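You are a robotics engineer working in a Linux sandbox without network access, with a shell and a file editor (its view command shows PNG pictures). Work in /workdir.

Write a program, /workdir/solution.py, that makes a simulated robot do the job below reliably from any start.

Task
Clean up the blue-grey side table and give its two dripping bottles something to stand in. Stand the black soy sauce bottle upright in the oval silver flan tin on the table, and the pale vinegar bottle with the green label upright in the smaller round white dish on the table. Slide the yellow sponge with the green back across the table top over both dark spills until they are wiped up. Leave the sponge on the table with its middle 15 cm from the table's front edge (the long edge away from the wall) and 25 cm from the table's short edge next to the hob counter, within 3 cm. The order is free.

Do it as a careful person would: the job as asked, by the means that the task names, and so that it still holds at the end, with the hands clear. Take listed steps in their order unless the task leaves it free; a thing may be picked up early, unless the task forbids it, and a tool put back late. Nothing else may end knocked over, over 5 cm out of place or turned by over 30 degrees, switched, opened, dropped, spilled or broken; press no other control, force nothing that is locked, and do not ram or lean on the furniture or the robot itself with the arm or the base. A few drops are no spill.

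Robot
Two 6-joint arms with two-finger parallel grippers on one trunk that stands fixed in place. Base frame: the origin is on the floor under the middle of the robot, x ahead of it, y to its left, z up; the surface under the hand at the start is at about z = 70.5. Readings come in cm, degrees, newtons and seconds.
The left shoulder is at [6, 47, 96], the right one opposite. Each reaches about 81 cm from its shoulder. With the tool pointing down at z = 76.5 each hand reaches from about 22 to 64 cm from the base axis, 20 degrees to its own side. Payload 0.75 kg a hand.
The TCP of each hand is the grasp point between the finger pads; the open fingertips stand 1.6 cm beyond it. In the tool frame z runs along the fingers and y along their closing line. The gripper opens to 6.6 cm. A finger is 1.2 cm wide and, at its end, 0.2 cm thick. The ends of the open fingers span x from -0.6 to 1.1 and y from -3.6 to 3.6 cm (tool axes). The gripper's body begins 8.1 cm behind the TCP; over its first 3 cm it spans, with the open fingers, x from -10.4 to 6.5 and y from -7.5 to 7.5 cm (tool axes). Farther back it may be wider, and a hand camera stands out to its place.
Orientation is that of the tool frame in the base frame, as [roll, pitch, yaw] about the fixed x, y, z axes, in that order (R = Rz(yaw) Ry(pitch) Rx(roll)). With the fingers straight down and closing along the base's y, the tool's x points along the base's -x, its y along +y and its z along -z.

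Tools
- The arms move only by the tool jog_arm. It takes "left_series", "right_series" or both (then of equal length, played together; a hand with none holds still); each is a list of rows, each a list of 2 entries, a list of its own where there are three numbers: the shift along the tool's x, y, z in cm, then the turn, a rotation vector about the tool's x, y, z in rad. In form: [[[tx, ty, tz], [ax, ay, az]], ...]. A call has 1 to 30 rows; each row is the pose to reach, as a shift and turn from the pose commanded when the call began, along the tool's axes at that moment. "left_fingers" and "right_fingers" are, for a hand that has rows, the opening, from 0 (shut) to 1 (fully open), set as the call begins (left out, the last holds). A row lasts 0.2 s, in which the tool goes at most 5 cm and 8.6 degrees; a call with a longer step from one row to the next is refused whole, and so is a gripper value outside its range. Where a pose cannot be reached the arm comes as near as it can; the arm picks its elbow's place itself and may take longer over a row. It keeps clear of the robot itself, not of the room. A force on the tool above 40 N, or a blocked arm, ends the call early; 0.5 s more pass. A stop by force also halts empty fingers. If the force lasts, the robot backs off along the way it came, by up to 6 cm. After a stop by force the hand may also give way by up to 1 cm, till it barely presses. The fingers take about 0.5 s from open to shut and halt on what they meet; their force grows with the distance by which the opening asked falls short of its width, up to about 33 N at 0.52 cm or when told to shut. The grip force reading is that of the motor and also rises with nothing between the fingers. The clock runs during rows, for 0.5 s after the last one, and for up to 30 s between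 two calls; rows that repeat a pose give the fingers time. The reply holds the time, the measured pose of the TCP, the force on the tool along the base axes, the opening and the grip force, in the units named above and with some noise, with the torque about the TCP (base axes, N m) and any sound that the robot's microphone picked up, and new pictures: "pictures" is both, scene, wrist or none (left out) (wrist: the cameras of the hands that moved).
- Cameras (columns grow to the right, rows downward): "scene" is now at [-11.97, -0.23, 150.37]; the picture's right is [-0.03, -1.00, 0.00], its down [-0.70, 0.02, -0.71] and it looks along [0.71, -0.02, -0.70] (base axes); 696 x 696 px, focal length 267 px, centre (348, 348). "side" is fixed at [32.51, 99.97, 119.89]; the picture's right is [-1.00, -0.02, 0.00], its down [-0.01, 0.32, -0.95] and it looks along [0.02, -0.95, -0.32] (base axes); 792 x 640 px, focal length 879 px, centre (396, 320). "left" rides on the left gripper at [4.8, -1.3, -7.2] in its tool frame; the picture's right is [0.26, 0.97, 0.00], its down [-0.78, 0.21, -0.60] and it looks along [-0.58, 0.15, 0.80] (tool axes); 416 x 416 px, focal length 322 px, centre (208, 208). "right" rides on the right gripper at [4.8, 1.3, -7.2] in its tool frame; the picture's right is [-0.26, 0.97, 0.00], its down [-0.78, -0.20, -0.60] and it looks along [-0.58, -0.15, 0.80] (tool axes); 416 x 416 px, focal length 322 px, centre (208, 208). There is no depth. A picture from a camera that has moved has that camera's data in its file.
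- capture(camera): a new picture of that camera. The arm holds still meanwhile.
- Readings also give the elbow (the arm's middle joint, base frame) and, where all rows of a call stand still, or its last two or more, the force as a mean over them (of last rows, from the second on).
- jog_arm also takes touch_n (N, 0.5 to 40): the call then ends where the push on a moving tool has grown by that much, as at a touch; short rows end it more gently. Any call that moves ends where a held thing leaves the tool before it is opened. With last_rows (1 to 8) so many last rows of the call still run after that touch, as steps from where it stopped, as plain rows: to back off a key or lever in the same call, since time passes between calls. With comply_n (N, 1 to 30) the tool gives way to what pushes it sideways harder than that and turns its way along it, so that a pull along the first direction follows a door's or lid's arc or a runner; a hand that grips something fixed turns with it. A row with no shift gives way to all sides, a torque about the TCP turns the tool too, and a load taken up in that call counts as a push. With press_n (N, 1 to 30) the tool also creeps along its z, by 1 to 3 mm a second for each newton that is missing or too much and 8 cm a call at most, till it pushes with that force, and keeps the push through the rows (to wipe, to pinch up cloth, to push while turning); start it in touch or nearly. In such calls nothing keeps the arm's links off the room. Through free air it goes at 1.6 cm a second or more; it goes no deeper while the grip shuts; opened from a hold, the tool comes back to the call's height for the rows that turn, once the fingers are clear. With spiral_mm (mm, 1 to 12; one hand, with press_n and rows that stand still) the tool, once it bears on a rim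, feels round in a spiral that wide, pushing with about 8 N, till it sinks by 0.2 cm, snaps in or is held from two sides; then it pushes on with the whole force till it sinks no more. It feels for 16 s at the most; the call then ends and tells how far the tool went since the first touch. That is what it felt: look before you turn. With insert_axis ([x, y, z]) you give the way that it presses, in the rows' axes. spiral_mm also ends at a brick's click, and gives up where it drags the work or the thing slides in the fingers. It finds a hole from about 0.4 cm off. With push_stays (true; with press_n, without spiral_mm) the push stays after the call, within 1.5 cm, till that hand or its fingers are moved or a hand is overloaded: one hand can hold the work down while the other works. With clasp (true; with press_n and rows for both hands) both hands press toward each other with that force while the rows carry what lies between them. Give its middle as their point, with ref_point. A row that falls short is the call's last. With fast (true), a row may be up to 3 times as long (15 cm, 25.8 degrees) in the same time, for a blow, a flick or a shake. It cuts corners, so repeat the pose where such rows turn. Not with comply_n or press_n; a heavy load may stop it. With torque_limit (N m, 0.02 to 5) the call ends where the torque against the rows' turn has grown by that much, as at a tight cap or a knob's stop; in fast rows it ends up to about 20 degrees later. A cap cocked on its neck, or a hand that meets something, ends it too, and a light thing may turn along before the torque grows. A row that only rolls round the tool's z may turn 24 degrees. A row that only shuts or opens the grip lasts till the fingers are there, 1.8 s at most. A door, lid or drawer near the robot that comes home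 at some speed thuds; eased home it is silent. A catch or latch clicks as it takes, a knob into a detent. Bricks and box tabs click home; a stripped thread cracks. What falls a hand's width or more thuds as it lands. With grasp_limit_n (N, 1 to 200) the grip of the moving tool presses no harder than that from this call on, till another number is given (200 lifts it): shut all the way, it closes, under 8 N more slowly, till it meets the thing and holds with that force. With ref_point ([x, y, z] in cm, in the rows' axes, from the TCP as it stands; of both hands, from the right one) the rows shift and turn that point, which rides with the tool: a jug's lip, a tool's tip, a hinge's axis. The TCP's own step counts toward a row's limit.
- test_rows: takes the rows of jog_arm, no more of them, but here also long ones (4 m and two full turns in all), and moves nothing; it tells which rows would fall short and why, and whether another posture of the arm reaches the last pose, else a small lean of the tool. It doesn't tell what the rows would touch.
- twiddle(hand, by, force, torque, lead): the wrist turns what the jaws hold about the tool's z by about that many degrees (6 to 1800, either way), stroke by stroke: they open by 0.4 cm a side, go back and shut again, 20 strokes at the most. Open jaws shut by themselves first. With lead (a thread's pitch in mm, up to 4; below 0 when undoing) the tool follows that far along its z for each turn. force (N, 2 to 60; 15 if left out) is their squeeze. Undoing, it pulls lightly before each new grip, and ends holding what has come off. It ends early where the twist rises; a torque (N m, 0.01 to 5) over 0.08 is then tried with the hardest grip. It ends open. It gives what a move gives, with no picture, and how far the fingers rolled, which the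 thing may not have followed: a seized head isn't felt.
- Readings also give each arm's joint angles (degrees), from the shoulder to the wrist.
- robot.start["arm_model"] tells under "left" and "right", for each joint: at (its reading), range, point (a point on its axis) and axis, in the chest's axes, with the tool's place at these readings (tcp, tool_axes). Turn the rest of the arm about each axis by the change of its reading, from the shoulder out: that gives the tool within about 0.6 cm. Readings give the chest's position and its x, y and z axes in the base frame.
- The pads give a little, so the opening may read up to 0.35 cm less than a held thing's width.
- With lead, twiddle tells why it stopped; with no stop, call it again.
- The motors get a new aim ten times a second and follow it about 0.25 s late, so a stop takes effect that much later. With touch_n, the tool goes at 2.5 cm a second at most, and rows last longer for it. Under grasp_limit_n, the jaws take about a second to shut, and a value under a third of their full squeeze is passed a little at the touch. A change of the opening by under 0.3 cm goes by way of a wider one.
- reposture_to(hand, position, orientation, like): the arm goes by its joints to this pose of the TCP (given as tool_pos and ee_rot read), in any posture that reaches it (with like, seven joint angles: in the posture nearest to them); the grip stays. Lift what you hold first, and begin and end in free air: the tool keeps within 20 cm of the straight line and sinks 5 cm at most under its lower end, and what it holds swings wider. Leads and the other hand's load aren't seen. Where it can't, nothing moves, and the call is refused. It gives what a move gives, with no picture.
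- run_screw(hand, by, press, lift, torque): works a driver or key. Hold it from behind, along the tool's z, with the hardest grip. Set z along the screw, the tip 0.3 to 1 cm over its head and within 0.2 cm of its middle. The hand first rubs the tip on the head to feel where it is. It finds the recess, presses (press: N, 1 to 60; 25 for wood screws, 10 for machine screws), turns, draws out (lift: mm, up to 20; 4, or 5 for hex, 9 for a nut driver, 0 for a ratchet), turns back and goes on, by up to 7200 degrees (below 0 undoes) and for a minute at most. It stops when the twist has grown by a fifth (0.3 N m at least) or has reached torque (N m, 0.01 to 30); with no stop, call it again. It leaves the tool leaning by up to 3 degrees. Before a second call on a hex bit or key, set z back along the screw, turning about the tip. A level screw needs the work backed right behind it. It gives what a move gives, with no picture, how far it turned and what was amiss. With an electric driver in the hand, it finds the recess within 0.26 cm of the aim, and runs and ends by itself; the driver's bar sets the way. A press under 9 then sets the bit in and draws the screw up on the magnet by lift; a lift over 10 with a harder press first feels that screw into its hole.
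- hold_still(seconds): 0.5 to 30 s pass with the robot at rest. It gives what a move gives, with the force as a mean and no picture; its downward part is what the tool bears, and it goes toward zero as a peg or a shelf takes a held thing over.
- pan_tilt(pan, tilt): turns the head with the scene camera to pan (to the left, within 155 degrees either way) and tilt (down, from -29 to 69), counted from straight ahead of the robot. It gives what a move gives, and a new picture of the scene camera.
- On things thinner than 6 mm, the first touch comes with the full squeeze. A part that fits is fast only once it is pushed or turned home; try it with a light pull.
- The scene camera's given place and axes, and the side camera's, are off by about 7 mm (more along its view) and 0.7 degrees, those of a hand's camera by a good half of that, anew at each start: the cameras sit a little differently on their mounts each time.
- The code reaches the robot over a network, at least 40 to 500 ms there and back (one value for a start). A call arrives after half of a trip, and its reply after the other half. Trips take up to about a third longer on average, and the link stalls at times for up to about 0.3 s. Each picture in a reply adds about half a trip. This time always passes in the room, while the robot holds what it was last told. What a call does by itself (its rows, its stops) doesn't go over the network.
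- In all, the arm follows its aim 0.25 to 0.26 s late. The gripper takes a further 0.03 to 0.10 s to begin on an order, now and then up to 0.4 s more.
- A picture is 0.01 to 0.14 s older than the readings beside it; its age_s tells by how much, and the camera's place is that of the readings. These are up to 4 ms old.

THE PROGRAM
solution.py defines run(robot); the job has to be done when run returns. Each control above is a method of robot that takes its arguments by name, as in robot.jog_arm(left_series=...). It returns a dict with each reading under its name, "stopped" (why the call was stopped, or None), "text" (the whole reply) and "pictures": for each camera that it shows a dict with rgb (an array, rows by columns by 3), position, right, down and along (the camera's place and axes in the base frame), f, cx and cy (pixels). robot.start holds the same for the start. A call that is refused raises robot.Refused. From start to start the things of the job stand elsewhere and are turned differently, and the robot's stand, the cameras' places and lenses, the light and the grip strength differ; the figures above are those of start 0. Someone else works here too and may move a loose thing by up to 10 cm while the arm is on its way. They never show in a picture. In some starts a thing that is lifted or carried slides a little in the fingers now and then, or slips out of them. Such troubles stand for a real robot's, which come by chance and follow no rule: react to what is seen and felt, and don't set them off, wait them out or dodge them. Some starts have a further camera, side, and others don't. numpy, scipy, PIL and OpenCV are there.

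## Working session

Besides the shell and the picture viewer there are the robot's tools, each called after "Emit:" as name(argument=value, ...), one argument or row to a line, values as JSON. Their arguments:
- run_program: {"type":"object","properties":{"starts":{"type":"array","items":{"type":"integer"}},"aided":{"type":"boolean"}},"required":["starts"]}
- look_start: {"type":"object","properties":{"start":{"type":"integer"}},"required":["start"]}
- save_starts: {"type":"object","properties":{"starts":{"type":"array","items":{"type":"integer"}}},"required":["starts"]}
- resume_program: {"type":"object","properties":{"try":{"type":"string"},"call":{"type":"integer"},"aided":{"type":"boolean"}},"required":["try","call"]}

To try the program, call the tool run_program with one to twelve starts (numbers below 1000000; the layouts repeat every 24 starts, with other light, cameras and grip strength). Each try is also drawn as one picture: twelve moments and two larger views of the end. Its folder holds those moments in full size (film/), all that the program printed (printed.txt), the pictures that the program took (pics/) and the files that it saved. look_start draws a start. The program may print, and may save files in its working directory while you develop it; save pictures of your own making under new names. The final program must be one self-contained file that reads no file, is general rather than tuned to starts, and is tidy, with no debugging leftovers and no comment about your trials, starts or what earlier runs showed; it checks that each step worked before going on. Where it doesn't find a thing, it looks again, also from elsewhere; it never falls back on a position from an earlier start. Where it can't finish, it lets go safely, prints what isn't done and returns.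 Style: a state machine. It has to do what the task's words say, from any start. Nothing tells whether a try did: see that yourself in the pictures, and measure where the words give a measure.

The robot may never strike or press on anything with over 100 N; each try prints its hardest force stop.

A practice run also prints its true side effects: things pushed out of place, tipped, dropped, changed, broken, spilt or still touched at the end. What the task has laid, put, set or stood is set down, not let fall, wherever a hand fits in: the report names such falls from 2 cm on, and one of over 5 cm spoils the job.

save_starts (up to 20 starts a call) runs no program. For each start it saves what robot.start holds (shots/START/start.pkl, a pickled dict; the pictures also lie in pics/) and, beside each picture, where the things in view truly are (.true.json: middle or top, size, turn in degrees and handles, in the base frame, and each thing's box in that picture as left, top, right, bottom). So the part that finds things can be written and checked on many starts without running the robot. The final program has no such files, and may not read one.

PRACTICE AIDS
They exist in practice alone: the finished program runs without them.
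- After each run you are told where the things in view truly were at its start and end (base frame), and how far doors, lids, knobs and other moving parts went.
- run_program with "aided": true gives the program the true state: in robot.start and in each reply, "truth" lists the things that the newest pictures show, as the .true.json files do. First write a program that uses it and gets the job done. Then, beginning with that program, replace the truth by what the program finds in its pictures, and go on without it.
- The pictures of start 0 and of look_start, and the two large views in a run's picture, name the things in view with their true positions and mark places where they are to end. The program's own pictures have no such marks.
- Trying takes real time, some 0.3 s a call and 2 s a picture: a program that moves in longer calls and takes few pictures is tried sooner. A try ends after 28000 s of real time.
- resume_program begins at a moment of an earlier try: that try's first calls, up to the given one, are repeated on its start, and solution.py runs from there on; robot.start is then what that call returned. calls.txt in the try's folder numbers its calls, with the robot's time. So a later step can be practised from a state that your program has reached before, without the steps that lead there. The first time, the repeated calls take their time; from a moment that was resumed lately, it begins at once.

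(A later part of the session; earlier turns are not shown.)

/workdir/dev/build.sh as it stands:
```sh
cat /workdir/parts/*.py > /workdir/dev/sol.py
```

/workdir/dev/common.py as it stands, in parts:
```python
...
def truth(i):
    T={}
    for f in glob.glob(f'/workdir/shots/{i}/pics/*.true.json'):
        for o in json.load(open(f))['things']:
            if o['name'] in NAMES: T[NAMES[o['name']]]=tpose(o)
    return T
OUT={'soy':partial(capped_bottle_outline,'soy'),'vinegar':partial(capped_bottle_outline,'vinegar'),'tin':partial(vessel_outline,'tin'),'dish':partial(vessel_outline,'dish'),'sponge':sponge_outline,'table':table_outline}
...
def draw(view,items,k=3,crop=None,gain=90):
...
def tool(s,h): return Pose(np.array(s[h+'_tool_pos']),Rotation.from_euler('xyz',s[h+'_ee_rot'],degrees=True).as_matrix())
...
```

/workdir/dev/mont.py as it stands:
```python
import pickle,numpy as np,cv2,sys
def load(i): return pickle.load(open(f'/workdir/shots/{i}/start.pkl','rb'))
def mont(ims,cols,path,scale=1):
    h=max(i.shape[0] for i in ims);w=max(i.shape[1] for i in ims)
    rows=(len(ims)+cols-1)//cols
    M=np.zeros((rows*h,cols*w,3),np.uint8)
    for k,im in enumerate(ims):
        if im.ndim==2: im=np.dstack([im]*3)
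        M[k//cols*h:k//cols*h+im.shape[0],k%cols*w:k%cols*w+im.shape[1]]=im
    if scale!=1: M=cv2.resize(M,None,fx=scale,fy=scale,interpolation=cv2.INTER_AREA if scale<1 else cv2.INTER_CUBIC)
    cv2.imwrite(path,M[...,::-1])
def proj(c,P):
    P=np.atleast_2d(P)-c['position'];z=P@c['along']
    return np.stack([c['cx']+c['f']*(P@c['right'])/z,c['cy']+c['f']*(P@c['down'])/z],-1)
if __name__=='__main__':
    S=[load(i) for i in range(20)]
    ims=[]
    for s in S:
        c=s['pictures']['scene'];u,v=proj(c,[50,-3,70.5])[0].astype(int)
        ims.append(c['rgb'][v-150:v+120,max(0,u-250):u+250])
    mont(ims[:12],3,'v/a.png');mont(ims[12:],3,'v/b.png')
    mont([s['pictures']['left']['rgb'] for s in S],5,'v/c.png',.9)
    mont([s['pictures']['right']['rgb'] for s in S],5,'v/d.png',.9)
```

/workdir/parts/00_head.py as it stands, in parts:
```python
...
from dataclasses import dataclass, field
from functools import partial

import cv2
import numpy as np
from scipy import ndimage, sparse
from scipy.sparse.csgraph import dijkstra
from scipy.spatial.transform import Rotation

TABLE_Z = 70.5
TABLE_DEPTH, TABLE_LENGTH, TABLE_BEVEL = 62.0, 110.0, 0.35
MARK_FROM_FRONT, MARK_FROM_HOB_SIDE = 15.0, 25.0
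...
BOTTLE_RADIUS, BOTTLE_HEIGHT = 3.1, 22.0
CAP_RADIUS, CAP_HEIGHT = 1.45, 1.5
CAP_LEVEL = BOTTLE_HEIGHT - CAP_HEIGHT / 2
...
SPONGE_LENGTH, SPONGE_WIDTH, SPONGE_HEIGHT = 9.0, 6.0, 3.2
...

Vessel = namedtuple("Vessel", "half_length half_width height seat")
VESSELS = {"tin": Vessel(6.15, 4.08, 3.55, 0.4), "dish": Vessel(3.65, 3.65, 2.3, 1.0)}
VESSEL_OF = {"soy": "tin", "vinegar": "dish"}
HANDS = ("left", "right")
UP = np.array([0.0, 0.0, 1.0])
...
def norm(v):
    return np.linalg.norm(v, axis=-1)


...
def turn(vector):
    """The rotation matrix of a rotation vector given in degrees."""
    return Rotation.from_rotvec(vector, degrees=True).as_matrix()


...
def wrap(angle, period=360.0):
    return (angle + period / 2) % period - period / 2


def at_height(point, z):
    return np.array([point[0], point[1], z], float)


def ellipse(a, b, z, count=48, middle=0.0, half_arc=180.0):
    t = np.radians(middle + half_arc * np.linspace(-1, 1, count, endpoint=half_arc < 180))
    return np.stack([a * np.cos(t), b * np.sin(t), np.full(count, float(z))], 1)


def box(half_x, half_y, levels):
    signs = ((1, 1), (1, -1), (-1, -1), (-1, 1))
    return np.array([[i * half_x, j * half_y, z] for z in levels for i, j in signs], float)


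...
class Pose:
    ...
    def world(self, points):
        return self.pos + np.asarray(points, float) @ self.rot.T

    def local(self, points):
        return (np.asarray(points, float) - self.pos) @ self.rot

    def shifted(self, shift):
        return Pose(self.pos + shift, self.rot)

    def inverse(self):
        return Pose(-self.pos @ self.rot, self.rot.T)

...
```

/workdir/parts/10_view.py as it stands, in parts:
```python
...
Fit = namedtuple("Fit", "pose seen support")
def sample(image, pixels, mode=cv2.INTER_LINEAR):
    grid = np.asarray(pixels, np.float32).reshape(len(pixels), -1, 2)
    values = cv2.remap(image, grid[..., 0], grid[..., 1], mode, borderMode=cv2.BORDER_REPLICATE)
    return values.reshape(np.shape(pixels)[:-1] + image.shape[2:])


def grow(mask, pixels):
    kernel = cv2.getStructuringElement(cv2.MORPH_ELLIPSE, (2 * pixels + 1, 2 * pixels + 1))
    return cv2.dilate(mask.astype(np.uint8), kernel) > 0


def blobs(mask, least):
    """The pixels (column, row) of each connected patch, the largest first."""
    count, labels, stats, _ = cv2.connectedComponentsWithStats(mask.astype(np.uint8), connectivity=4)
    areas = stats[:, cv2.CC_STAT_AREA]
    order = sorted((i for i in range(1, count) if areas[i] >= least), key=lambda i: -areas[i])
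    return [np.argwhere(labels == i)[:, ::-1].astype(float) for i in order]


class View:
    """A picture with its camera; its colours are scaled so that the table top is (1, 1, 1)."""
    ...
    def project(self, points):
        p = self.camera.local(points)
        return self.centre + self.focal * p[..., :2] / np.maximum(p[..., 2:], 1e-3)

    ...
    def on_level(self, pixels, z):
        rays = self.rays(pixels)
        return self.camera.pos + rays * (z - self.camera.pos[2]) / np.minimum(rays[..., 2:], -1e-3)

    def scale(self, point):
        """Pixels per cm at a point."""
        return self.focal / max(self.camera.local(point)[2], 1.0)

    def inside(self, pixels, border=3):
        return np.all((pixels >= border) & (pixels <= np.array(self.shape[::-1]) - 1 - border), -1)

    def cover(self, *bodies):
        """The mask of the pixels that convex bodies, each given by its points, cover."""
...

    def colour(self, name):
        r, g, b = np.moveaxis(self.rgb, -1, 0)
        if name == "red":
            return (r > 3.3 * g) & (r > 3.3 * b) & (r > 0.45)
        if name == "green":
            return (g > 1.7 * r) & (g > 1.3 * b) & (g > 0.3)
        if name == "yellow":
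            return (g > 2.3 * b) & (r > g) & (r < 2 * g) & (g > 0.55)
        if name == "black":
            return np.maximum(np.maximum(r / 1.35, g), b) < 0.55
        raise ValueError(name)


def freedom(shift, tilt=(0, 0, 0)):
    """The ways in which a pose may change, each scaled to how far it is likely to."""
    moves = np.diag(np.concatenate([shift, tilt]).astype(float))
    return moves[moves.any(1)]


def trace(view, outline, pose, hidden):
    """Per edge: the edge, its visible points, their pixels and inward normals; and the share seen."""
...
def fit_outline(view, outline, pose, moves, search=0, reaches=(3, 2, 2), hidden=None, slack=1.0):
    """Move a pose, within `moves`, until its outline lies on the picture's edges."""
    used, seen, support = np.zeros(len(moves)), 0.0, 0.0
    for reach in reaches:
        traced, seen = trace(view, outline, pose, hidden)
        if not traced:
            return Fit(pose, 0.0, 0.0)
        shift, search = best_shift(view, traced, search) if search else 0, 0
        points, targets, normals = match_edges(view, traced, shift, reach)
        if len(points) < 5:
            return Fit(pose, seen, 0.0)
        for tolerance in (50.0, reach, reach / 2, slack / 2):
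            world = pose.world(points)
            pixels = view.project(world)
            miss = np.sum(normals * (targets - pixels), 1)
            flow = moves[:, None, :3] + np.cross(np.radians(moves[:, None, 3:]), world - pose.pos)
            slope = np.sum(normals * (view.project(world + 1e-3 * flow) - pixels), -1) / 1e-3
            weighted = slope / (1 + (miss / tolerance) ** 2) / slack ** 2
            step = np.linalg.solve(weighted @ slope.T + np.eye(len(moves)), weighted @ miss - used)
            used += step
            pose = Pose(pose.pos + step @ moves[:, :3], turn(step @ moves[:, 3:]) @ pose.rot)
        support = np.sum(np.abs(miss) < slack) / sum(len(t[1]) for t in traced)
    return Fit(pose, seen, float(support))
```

View /workdir/v/a.png

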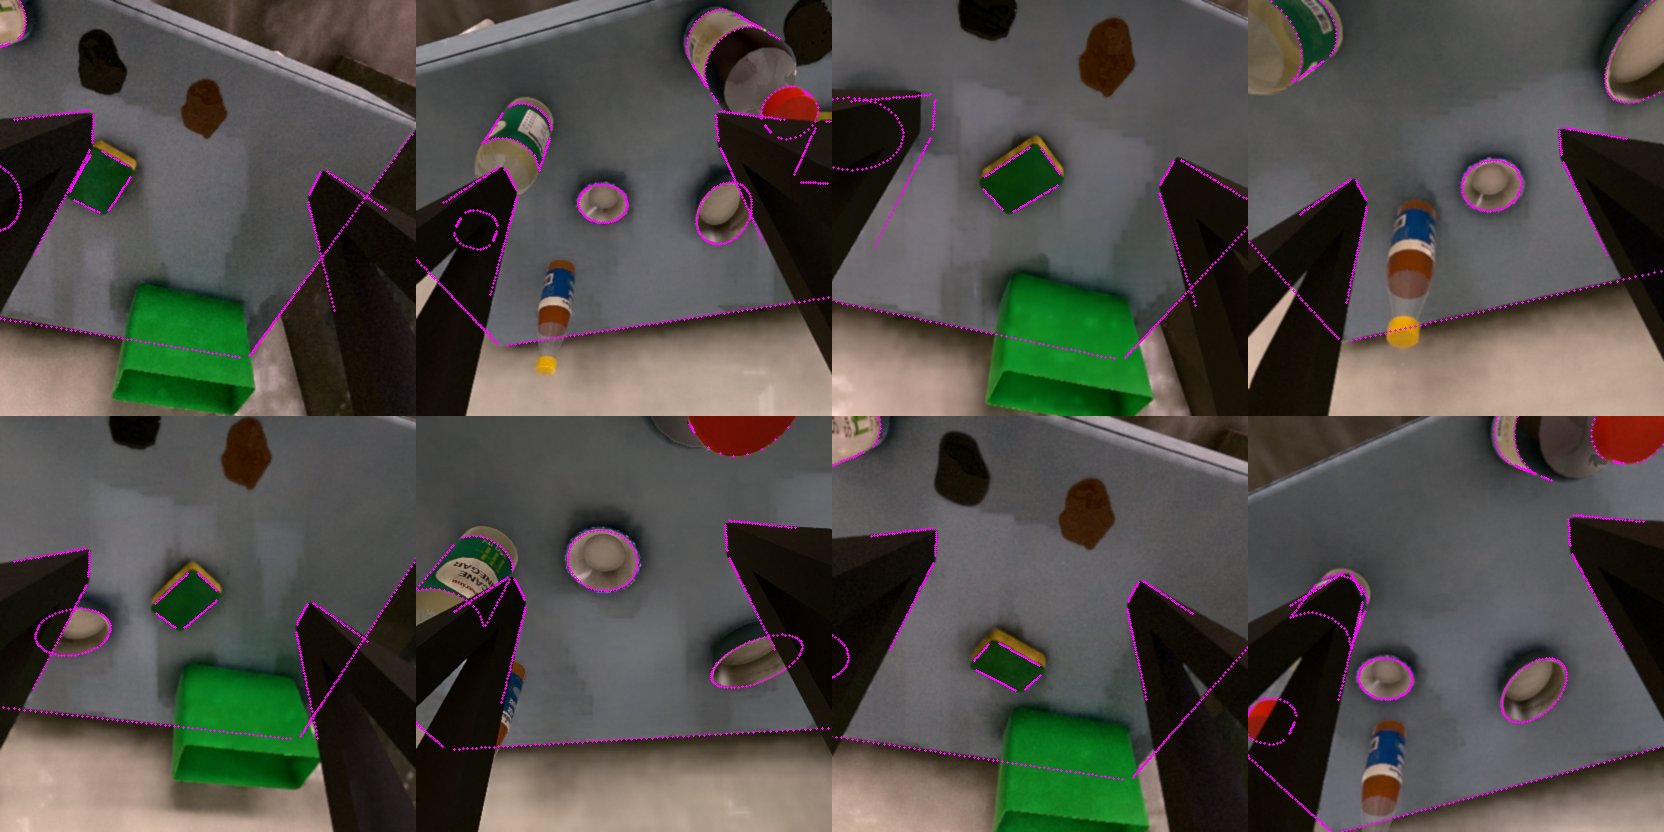

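```bash
cd /workdir/parts; python3 - <<'E'
s=open('10_view.py').read()
s=s.replace('''def freedom(shift, tilt=(0, 0, 0)):
    """The ways in which a pose may change, each scaled to how far it is likely to."""
    moves = np.diag(np.concatenate([shift, tilt]).astype(float))
''','''def freedom(shift, tilt=(0, 0, 0), pivot=(0, 0, 0)):
    """The ways in which a pose may shift, or turn about a point `pivot` away, each at its likely size."""
    moves = np.diag(np.concatenate([shift, tilt]).astype(float))
    moves[:, :3] += np.cross(pivot, np.radians(moves[:, 3:]))
''')
s=s.replace('''    return Fit(pose, seen, float(support))

''','''    return Fit(pose, seen, float(support))


def best_fit(fits):
    return max(fits, key=lambda fit: fit.seen * (fit.support - 0.4), default=Fit(None, 0.0, 0.0))

''')
s=s.replace('''    def colour(self, name):''','''    def cover_balls(self, centres, radii):
        mask = np.zeros(self.shape, np.uint8)
        for centre, radius in zip(centres, radii):
            if self.camera.local(centre)[2] > radius + 5:
                column, row = np.round(self.project(centre))
                cv2.circle(mask, (int(column), int(row)), int(radius * self.scale(centre) + 2), 1, -1)
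        return mask > 0

    def colour(self, name):''')
s=s.replace('''        if name == "yellow":''','''        if name == "pad green":
            return self.colour("green") & (g < 1.45)
        if name == "yellow":''')
open('10_view.py','w').write(s)
s=open('00_head.py').read()
s=s.replace("from scipy import ndimage, sparse\nfrom scipy.sparse.csgraph import dijkstra\n","").replace("from functools import partial\n","from enum import Enum, auto\nfrom functools import partial\nfrom itertools import product\n")
s=s.replace("Vessel = namedtuple","SPARE_BOTTLE_RADIUS, SPARE_BOTTLE_HEIGHT = 2.8, 19.0\nCADDY_DEPTH, CADDY_LENGTH, CADDY_HEIGHT = 10.0, 22.0, 17.0\n\nVessel = namedtuple").replace("2.5\n\nSPARE","2.5\nSPARE")
open('00_head.py','w').write(s)
E
cat > 30_table.py <<'E'
# ---------------------------------------------------------------- what is on the table

CELL = 0.5


def top_down_grid(pose, half_x, half_y, cell=CELL):
    xs, ys = np.meshgrid(np.arange(-half_x, half_x + 0.01, cell), np.arange(-half_y, half_y + 0.01, cell), indexing="ij")
    return pose.world(np.stack([xs, ys, 0 * xs], -1))


def overhead(view, image, grid):
    return sample(image.astype(np.float32), view.project(grid))


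def locate_table(picture):
    """The table's pose and the scene camera's corrected pose, or None."""
    view = View(picture)
    light = view.tones["light"]
    plain = (light > 0.6) & (light < 1.7) & (np.abs(view.tones["warm"]) < 0.2 * light)
    guesses = []
    for yaw in range(-24, 25, 4):
        grid = top_down_grid(Pose(np.array([60.0, 0.0, TABLE_Z]), turn(yaw * UP)), 65, 95, 1.0)
        top = overhead(view, plain, grid) * view.inside(view.project(grid))
        kernel = np.pad(np.ones((int(TABLE_DEPTH) + 1, int(TABLE_LENGTH) - 1), np.float32), 4, constant_values=-1)
        kernel[8:-8, 8:-8] = kernel[:8] = 0
        score = cv2.filter2D(top, -1, kernel, borderType=cv2.BORDER_CONSTANT)
        guesses.append((score.max(), Pose(grid[np.unravel_index(score.argmax(), score.shape)], turn(yaw * UP))))
    pose = max(guesses, key=lambda guess: guess[0])[1]
    hidden = grow(view.colour("green"), 3)
    sliding = freedom([5, 5, 0], [0, 0, 5])
    pose = fit_outline(view, table_outline, pose, sliding, 0, (8, 6), hidden, 3).pose
    square_on = abs(pose.yaw) < 2.0
    if square_on:
        pose, sliding = Pose(pose.pos), sliding[:2]
    camera_play = freedom([0, 0, 0.5], [0.4, 0.4, 0.5 * square_on], view.camera.pos - pose.pos)
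    fit = fit_outline(view, table_outline, pose, np.vstack([sliding, camera_play]), 0, (7, 4, 2, 2), hidden)
    if fit.seen < 0.6 or fit.support < 0.55:
        return None
    camera = Pose(np.zeros(3), pose.rot if square_on else turn(fit.pose.yaw * UP)) @ fit.pose.inverse() @ view.camera
    middle = at_height(view.camera.pos - camera.pos, TABLE_Z)
    return Pose(middle, camera.rot @ view.camera.rot.T @ fit.pose.rot), camera.shifted(middle)


def bodies_of(name, pose):
    """A thing as convex bodies, each given by its points."""
    def round_body(*rings):
        return pose.world(np.vstack([ellipse(radius, radius, z, 16) for radius, z in rings]))

    if name in VESSEL_OF:
        shoulder = 15.2 if name == "soy" else 12.7
        return [round_body((BOTTLE_RADIUS, 0), (BOTTLE_RADIUS, shoulder), (1.3, shoulder + 3.3)),
                round_body((CAP_RADIUS, shoulder), (CAP_RADIUS, BOTTLE_HEIGHT))]
    if name == "spare bottle":
        return [round_body((SPARE_BOTTLE_RADIUS, 0), (SPARE_BOTTLE_RADIUS, 11), (1.5, SPARE_BOTTLE_HEIGHT))]
    if name in VESSELS:
        a, b, height, _ = VESSELS[name]
        return [pose.world(np.vstack([ellipse(a + 0.2, b + 0.2, height, 24), ellipse(a - 0.5, b - 0.5, 0, 24)]))]
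    if name == "sponge":
        return [pose.world(box(SPONGE_LENGTH / 2, SPONGE_WIDTH / 2, [0, SPONGE_HEIGHT]))]
    return [pose.world(box(CADDY_DEPTH / 2 + 1, CADDY_LENGTH / 2 + 1, [0, CADDY_HEIGHT]))]


def posts_of(name, pose):
    """A thing as upright cylinders: rows of x, y, top and radius."""
    if name in VESSEL_OF:
        posts = [(0, 0, 5, BOTTLE_RADIUS), (0, 0, 17, BOTTLE_RADIUS), (0, 0, BOTTLE_HEIGHT, CAP_RADIUS + 0.2)]
    elif name == "spare bottle":
        posts = [(0, 0, 14, SPARE_BOTTLE_RADIUS), (0, 0, SPARE_BOTTLE_HEIGHT, 2.0)]
    elif name in VESSELS:
        a, b, height, _ = VESSELS[name]
        posts = [(x, 0, height, b + 0.1) for x in {b - a, 0, a - b}]
    elif name == "sponge":
        posts = [(x, y, SPONGE_HEIGHT, 1.8) for x in (-3, 0, 3) for y in (-1.5, 1.5)]
    else:
        posts = [(x, y, CADDY_HEIGHT, 3.2) for x in (-2.5, 2.5) for y in np.linspace(-8.5, 8.5, 5)]
    posts = np.array(posts, float)
    return np.column_stack([pose.world(posts[:, :3]), posts[:, 3]])


class Table:
    """The table and the latest knowledge of what stands on it."""

    def __init__(self, pose, camera):
        self.pose, self.camera = pose, camera
        self.grid = top_down_grid(pose, TABLE_DEPTH / 2, TABLE_LENGTH / 2)
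        self.things = {}
        self.well_seen = set()
        self.spills = []

    @property
    def mark(self):
        return self.pose.world([MARK_FROM_FRONT - TABLE_DEPTH / 2, TABLE_LENGTH / 2 - MARK_FROM_HOB_SIDE, 0])

    def inset(self, points):
        """How far points lie inside the table's edges."""
        return np.min([TABLE_DEPTH / 2, TABLE_LENGTH / 2] - np.abs(self.pose.local(points)[..., :2]), -1)

    def posts(self, *without):
        posts = [posts_of(name, pose) for name, pose in self.things.items() if name not in without]
        return np.vstack(posts + [np.empty((0, 4))])

    def covered(self, view, *names):
        bodies = [body for name in names if name in self.things for body in bodies_of(name, self.things[name])]
        return grow(view.cover(*bodies), 2)

    def holds(self, vessel, bottle):
        if vessel not in self.things or bottle not in self.things:
            return False
        foot = self.things[vessel].local(self.things[bottle].pos)
        return bool(norm(foot[:2] / (np.array(VESSELS[vessel][:2]) - BOTTLE_RADIUS + 1.2)) < 1)

    def survey(self, view, hidden, held=None):
        """Bring everything up to date but the held thing; `hidden` masks the robot."""
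        self.find_clutter(view)
        for name in VESSEL_OF:
            if name != held:
                self.find_bottle(view, name, hidden)
        hidden = hidden | self.covered(view, *VESSEL_OF, "spare bottle")
        if held != "sponge":
            self.find_sponge(view, hidden)
        hidden = hidden | self.covered(view, "sponge")
        self.find_vessels(view, hidden, held)
        self.find_spills(view, hidden | self.covered(view, *VESSELS, "caddy"))

    def record(self, name, fit, view, outline, hidden):
        """Take a good fit; without one, keep the last place only while it is out of sight."""
        if fit.support > 0.55 and fit.seen > 0.3:
            self.things[name] = fit.pose
        elif name in self.things and trace(view, outline, self.things[name], hidden)[1] > 0.6:
            del self.things[name]

    def find_clutter(self, view):
        for pixels in blobs(view.colour("yellow"), 15):
            cap = view.on_level(pixels.mean(0), TABLE_Z + SPARE_BOTTLE_HEIGHT - 0.8)
            label = view.project(at_height(cap, TABLE_Z) + np.linspace(1, 8, 12)[:, None] * UP)
            if self.inset(cap) > 0 and np.sum(sample(view.tones["cool"], label) > 0.5) >= 3:
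                self.things["spare bottle"] = Pose(at_height(cap, TABLE_Z))
        for pixels in blobs(view.colour("green") & ~view.colour("pad green"), 600)[:1]:
            points = self.pose.local(view.on_level(pixels, TABLE_Z))
            front = np.percentile(points[:, 0], 1)
            ends = np.percentile(points[points[:, 0] < front + 3, 1], [2, 98])
            if ends[1] - ends[0] > 0.75 * CADDY_LENGTH or "caddy" not in self.things:
                self.things["caddy"] = self.pose @ Pose(np.array([front + CADDY_DEPTH / 2 - 1, ends.mean(), 0]))

    def find_bottle(self, view, name, hidden):
        guesses = [self.things[name]] if name in self.things else []
        for pixels in blobs(view.colour("red"), 15)[:6]:
            cap = view.on_level(pixels.mean(0), TABLE_Z + CAP_LEVEL)
            if self.inset(cap) > -2:
                guesses.append(Pose(at_height(cap, TABLE_Z)))
        fits = []
        for guess in guesses:
            near = [key for key in VESSELS if key in self.things and norm((guess.pos - self.things[key].pos)[:2]) < 4.5]
            pose = Pose(at_height(guess.pos, TABLE_Z + sum(VESSELS[key].seat for key in near)))
            in_front = [other for other in (*VESSEL_OF, "spare bottle") if other != name and other in self.things
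                        and view.scale(self.things[other].pos) > 1.02 * view.scale(pose.pos)]
            mask = hidden | self.covered(view, *in_front)
            moves = freedom([2, 2, 0], [3, 3, 0] if near else [0.3, 0.3, 0], CAP_LEVEL * UP)
            pose = fit_outline(view, partial(capped_bottle_outline, name), pose, moves, 0, (6, 4, 2, 2), mask).pose
            label = fit_outline(view, partial(bottle_outline, name), pose, freedom([0.05] * 3), 0, (2,), mask)
            fits.append(label._replace(pose=pose))
        self.record(name, best_fit(fits), view, partial(bottle_outline, name), hidden)

    def placements(self, view, likeness, hidden, height, half_sizes, power):
        """The likeliest poses of a flat top face: an ellipse for power 2, boxier for more."""
        grid = self.grid + height * UP
        valid = (1 - overhead(view, hidden, grid)) * view.inside(view.project(grid))
        valid *= self.inset(view.on_level(view.project(grid), TABLE_Z)) > 0.7
        like = overhead(view, likeness, grid) * valid
        yaws = range(0, 180, 15) if half_sizes[0] != half_sizes[1] else [0]
        scores = []
        for yaw in yaws:
            cells = np.abs(top_down_grid(Pose(np.zeros(3), turn(-yaw * UP)), 8, 8)[..., :2])
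            face, around = (np.float32(np.sum((cells / np.add(half_sizes, rim)) ** power, -1) < 1) for rim in (0, 1.2))
            scores.append(cv2.filter2D(like, -1, 3 * face - around, borderType=cv2.BORDER_CONSTANT)
                          - cv2.filter2D(valid, -1, face, borderType=cv2.BORDER_CONSTANT))
        scores, poses = np.array(scores) * CELL ** 2, []
        while scores.max() > 8 and len(poses) < 3:
            k, i, j = np.unravel_index(scores.argmax(), scores.shape)
            poses.append(Pose(self.grid[i, j], self.pose.rot @ turn(yaws[k] * UP)))
            scores[:, norm(self.grid - self.grid[i, j]) < 7] = 0
        return poses

    def find_sponge(self, view, hidden):
        sizes = (SPONGE_LENGTH / 2, SPONGE_WIDTH / 2)
        guesses = self.placements(view, view.colour("pad green"), hidden, SPONGE_HEIGHT - 0.3, sizes, 8)
        moves = freedom([1, 1, 0], [0, 0, 10])
        fit = best_fit(fit_outline(view, sponge_outline, pose, moves, hidden=hidden) for pose in guesses)
        self.record("sponge", fit, view, sponge_outline, hidden)

    def vessel_options(self, view, name, hidden, held):
        """The places where a vessel may be, each with a score; the fit is None for 'nowhere'."""
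        vessel, outline = VESSELS[name], partial(vessel_outline, name)
        moves = freedom([1, 1, 0], [0, 0, 10 * (name == "tin")])
        standing = [bottle for bottle in VESSEL_OF if bottle != held and bottle in self.things]
        warm = np.clip(view.tones["warm"] / 0.3, 0, 1) * (view.rgb[..., 2] > 0.42)
        options = [(0.0, None)]
        guesses = self.placements(view, warm, hidden, vessel.height, vessel[:2], 2)
        if name in self.things:
            guesses.append(self.things[name])
            seen = trace(view, outline, self.things[name], hidden)[1]
            if seen < 0.25 or any(self.holds(name, bottle) for bottle in standing):
                options.append((0.01, Fit(self.things[name], 0.0, 0.0)))
        for guess in guesses:
            fit = fit_outline(view, outline, guess, moves, hidden=hidden)
            empty = all(norm((fit.pose.pos - self.things[bottle].pos)[:2]) > 5.8 for bottle in standing)
            if empty and fit.support > 0.7 and fit.seen > 0.2:
                options.append((fit.seen * (fit.support - 0.6) + 0.05 * self.unmoved(name, fit.pose), fit))
        return options

    def unmoved(self, name, pose):
        return name in self.things and norm(pose.pos - self.things[name].pos) < 0.5

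    def find_vessels(self, view, hidden, held):
        pairs = product(*(self.vessel_options(view, name, hidden, held) for name in VESSELS))
        apart = [(a + b, (tin, dish)) for (a, tin), (b, dish) in pairs
                 if tin is None or dish is None or norm(tin.pose.pos - dish.pose.pos) > 6.5]
        for name, fit in zip(VESSELS, max(apart, key=lambda pair: pair[0])[1]):
            if fit is None:
                self.things.pop(name, None)
                self.well_seen.discard(name)
            elif fit.seen > 0.75:
                self.things[name] = fit.pose
                self.well_seen.add(name)
            elif not self.unmoved(name, fit.pose):
                self.things[name] = fit.pose
                self.well_seen.discard(name)

    def find_spills(self, view, hidden):
        """Patches that are darker and browner than the table around them; shadows are bluer."""
        grid = top_down_grid(self.pose, TABLE_DEPTH / 2 - 1, TABLE_LENGTH / 2 - 2, CELL / 2)
        rgb = overhead(view, view.rgb, grid)
        around = cv2.medianBlur(np.uint8(np.clip(rgb * 100, 0, 255)), 61) / 100
        red, _, blue = np.moveaxis(rgb / np.maximum(around, 0.75), -1, 0)
        stained = (blue < 0.72) & (red > 1.1 * blue + 0.03)
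        behind_deck = np.mean(overhead(view, view.colour("black"), grid), 1) > 0.35
        stained &= ~grow(behind_deck[:, None], 3) & (overhead(view, hidden, grid) == 0)
        stained &= view.inside(view.project(grid))
        self.spills = [grid[cells[:, 1].astype(int), cells[:, 0].astype(int)] for cells in blobs(stained, 5)]


E
cd ../dev; sh build.sh; cat >> common.py <<'E'
def draw_table(v,tb,k=3,r=(220,95)):
    im=draw(v,[(OUT[n],p) for n,p in tb.things.items() if n in OUT]+[(table_outline,tb.pose)],k)
    for sp in tb.spills:
        for u,w in (v.project(sp[::3])+.5)*k: cv2.circle(im,(int(u),int(w)),0,(0,255,255),-1)
    for n in('caddy','spare bottle'):
        if n in tb.things:
            for u,w in (v.project(bodies_of(n,tb.things[n])[0])+.5)*k: cv2.circle(im,(int(u),int(w)),1,(255,255,0),-1)
    u,w=((v.project(tb.mark)+.5)*k).astype(int);cv2.drawMarker(im,(int(u),int(w)),(255,255,255),0,8)
    u,w=(v.project(tb.pose.pos-[6,0,0])*k).astype(int);return im[max(0,w-int(r[1]*k)):w+int(r[1]*k),max(0,u-int(r[0]*k)):u+int(r[0]*k)]
E
cat > t9.py <<'E'
from common import *
import time
ims=[]
for i in range(20):
    s=load(i);T=truth(i);pic=s['pictures']['scene'];t0=time.time();r=locate_table(pic)
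    if r is None: print(i,'no table');continue
    tb=Table(*r);v=View(pic,tb.camera);t1=time.time()
    hid=v.cover(*[tool(s,h).world(np.vstack([box(1,4,[2]),box(4,8,[-6,-11]),box(10,3,[-12,-25])])) for h in HANDS])
    tb.survey(v,hid)
    print(i,'%.1f %.1f'%(t1-t0,time.time()-t1),'tab',(tb.pose.pos-T['table'].pos)[:2],*[f"{n[:3]}{'*' if n in tb.well_seen else ''} {(tb.things[n].pos-T[n].pos)[:2].round(1)}"+(' %.0f'%wrap(tb.things[n].yaw-T[n].yaw,180) if n in('tin','sponge') else '') if n in tb.things else n+' NONE' for n in('soy','vinegar','tin','dish','sponge')],[len(x)//16 for x in tb.spills],*[tb.pose.local(tb.things[n].pos)[:2].round() for n in('caddy','spare bottle') if n in tb.things])
    if i in(2,3,10,13,17,18): ims.append(draw_table(v,tb,2))
mont(ims,2,'/workdir/v/a.png')
E
python3 t9.py
```

```text
0 0.1 0.2 tab [-0.62 -0.1 ] soy [-0.7 -0.3] vinegar NONE tin* [-0.8 -0.2] -4 dish NONE spo [-0.5 -0.2] -1 [38, 31, 18, 6, 3, 2, 0, 0] [  7. -30.]
1 0.1 0.2 tab [ 1.44 -0.04] soy [0.6 0.1] vinegar NONE tin* [0.7 0.3] -0 dis [1.  0.1] spo [0.7 0.2] -0 [37, 32, 11, 3, 1, 1, 0]
2 0.1 0.2 tab [ 2.65 -1.55] soy [ 1.9 -1. ] vinegar NONE tin NONE dis* [ 1.9 -1. ] spo [ 2.1 -1.1] -1 [37, 32, 31, 18, 4, 1, 0, 0] [20. 33.] [  6. -30.]
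3 0.1 0.2 tab [ 1.59 -1.06] soy [ 0.6 -0.6] vin [ 0.7 -0.7] tin* [ 0.4 -0.8] 1 dish NONE spo [ 0.5 -0.7] -1 [37, 27, 5] [18. 38.]
4 0.1 0.2 tab [ 1.3  -1.98] soy [ 0.4 -1.3] vin [ 0.4 -1.3] tin* [ 0.5 -1.6] 1 dish NONE spo [ 0.7 -1.7] -0 [37, 33] [  5. -29.]
5 0.1 0.2 tab [ 1.17 -0.21] soy [ 0.5 -0.1] vin [ 0.7 -0.2] tin* [ 0.3 -0. ] -0 dis* [ 0.7 -0.1] spo [ 0.5 -0.1] -0 [37, 34, 17] [20. 44.]
6 0.1 0.2 tab [ 1.09 -0.46] soy [ 0.5 -0.2] vin [ 0.4 -0.1] tin* [ 0.6 -0.3] -0 dis* [ 0.6 -0.3] spo [ 0.7 -0.3] 0 [38, 32, 9, 4] [20. 34.]
7 0.1 0.2 tab [ 1.32 -1.07] soy [ 0.7 -0.8] vin [ 0.8 -0.9] tin* [ 0.6 -0.8] -1 dis [ 0.9 -0.8] spo [ 0.6 -0.8] 0 [37, 31] [  7. -30.]
8 0.1 0.2 tab [0.78 0.44] soy [0.4 0.5] vinegar NONE tin [0.5 0.7] 9 dis* [0.3 0.5] spo [0.5 0.6] -0 [90, 37, 32, 13, 6, 3, 3] [21. 38.]
9 0.1 0.2 tab [ 2.04 -1.63] soy [ 0.9 -1.3] vinegar NONE tin [ 1.2 -1.5] 7 dis [ 1. -1.] spo [ 2.7 -2.5] -88 [36, 29, 5, 2, 2, 1, 1, 1, 0, 0, 0]
10 0.1 0.2 tab [-0.08  0.44] soy [-0.   0.3] vin [-0.2  0.3] tin* [-0.1  0.2] -1 dis* [-0.1  0.3] spo [0.1 0.3] -0 [36, 34, 6] [  7. -30.]
11 0.1 0.2 tab [ 0.63 -0.4 ] soy [-0.4 -0.5] vin [-0.4 -0.5] tin* [-0.3 -0.6] 3 dish NONE spo [ 0.2 -0.7] 0 [37, 26]
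12 0.1 0.2 tab [ 0.63 -0.29] soy [ 0.3 -0.2] vin [ 0.4 -0.3] tin [0.3 0.1] 4 dis [ 0.4 -0.3] sponge NONE [37, 29]
13 0.1 0.2 tab [-0.02  0.5 ] soy [-0.2  0.4] vin [-0.3  0.4] tin NONE dis [-0.1  0.5] spo [-0.2  0.6] -1 [38, 36, 14, 2, 1, 0, 0, 0, 0]
14 0.1 0.2 tab [ 0.71 -0.82] soy [ 0.1 -0.6] vin [ 0.1 -0.6] tin* [-0.1 -0.6] 1 dis* [ 0.1 -0.6] spo [-0.1 -0.6] -1 [37, 31, 2]
15 0.1 0.2 tab [ 0.27 -0.26] soy [ 0.1 -0.2] vinegar NONE tin* [ 0.1 -0.1] -0 dish NONE spo [ 0.1 -0.1] -1 [37, 32, 21, 5, 5, 4, 0, 0]
16 0.1 0.2 tab [0.57 0.14] soy [-0.1  0.1] vin [-0.1  0.3] tin [-0.3  0.2] -3 dish NONE spo [-0.1  0.2] -0 [36, 30, 0]
17 0.1 0.2 tab [1.37 0.38] soy [1.2 0.4] vinegar NONE tin* [1.1 0.3] -1 dis* [1.2 0.4] spo [1.2 0.4] 0 [37, 33, 18, 2, 2, 0] [  7. -31.]
18 0.1 0.2 tab [ 2.   -1.57] soy [ 1.  -1.1] vinegar NONE tin [ 1.  -1.1] 3 dis* [ 1.1 -1.2] spo [ 1.3 -1.3] 0 [36, 33, 13, 7, 1] [20. 40.] [  7. -30.]
19 0.1 0.2 tab [ 0.71 -0.11] soy [-0.2 -0. ] vin [-0.1 -0.1] tin* [-0.2 -0.1] 0 dis* [-0.1  0. ] spo [-0.3  0. ] -0 [37, 27] [  7. -30.]
```

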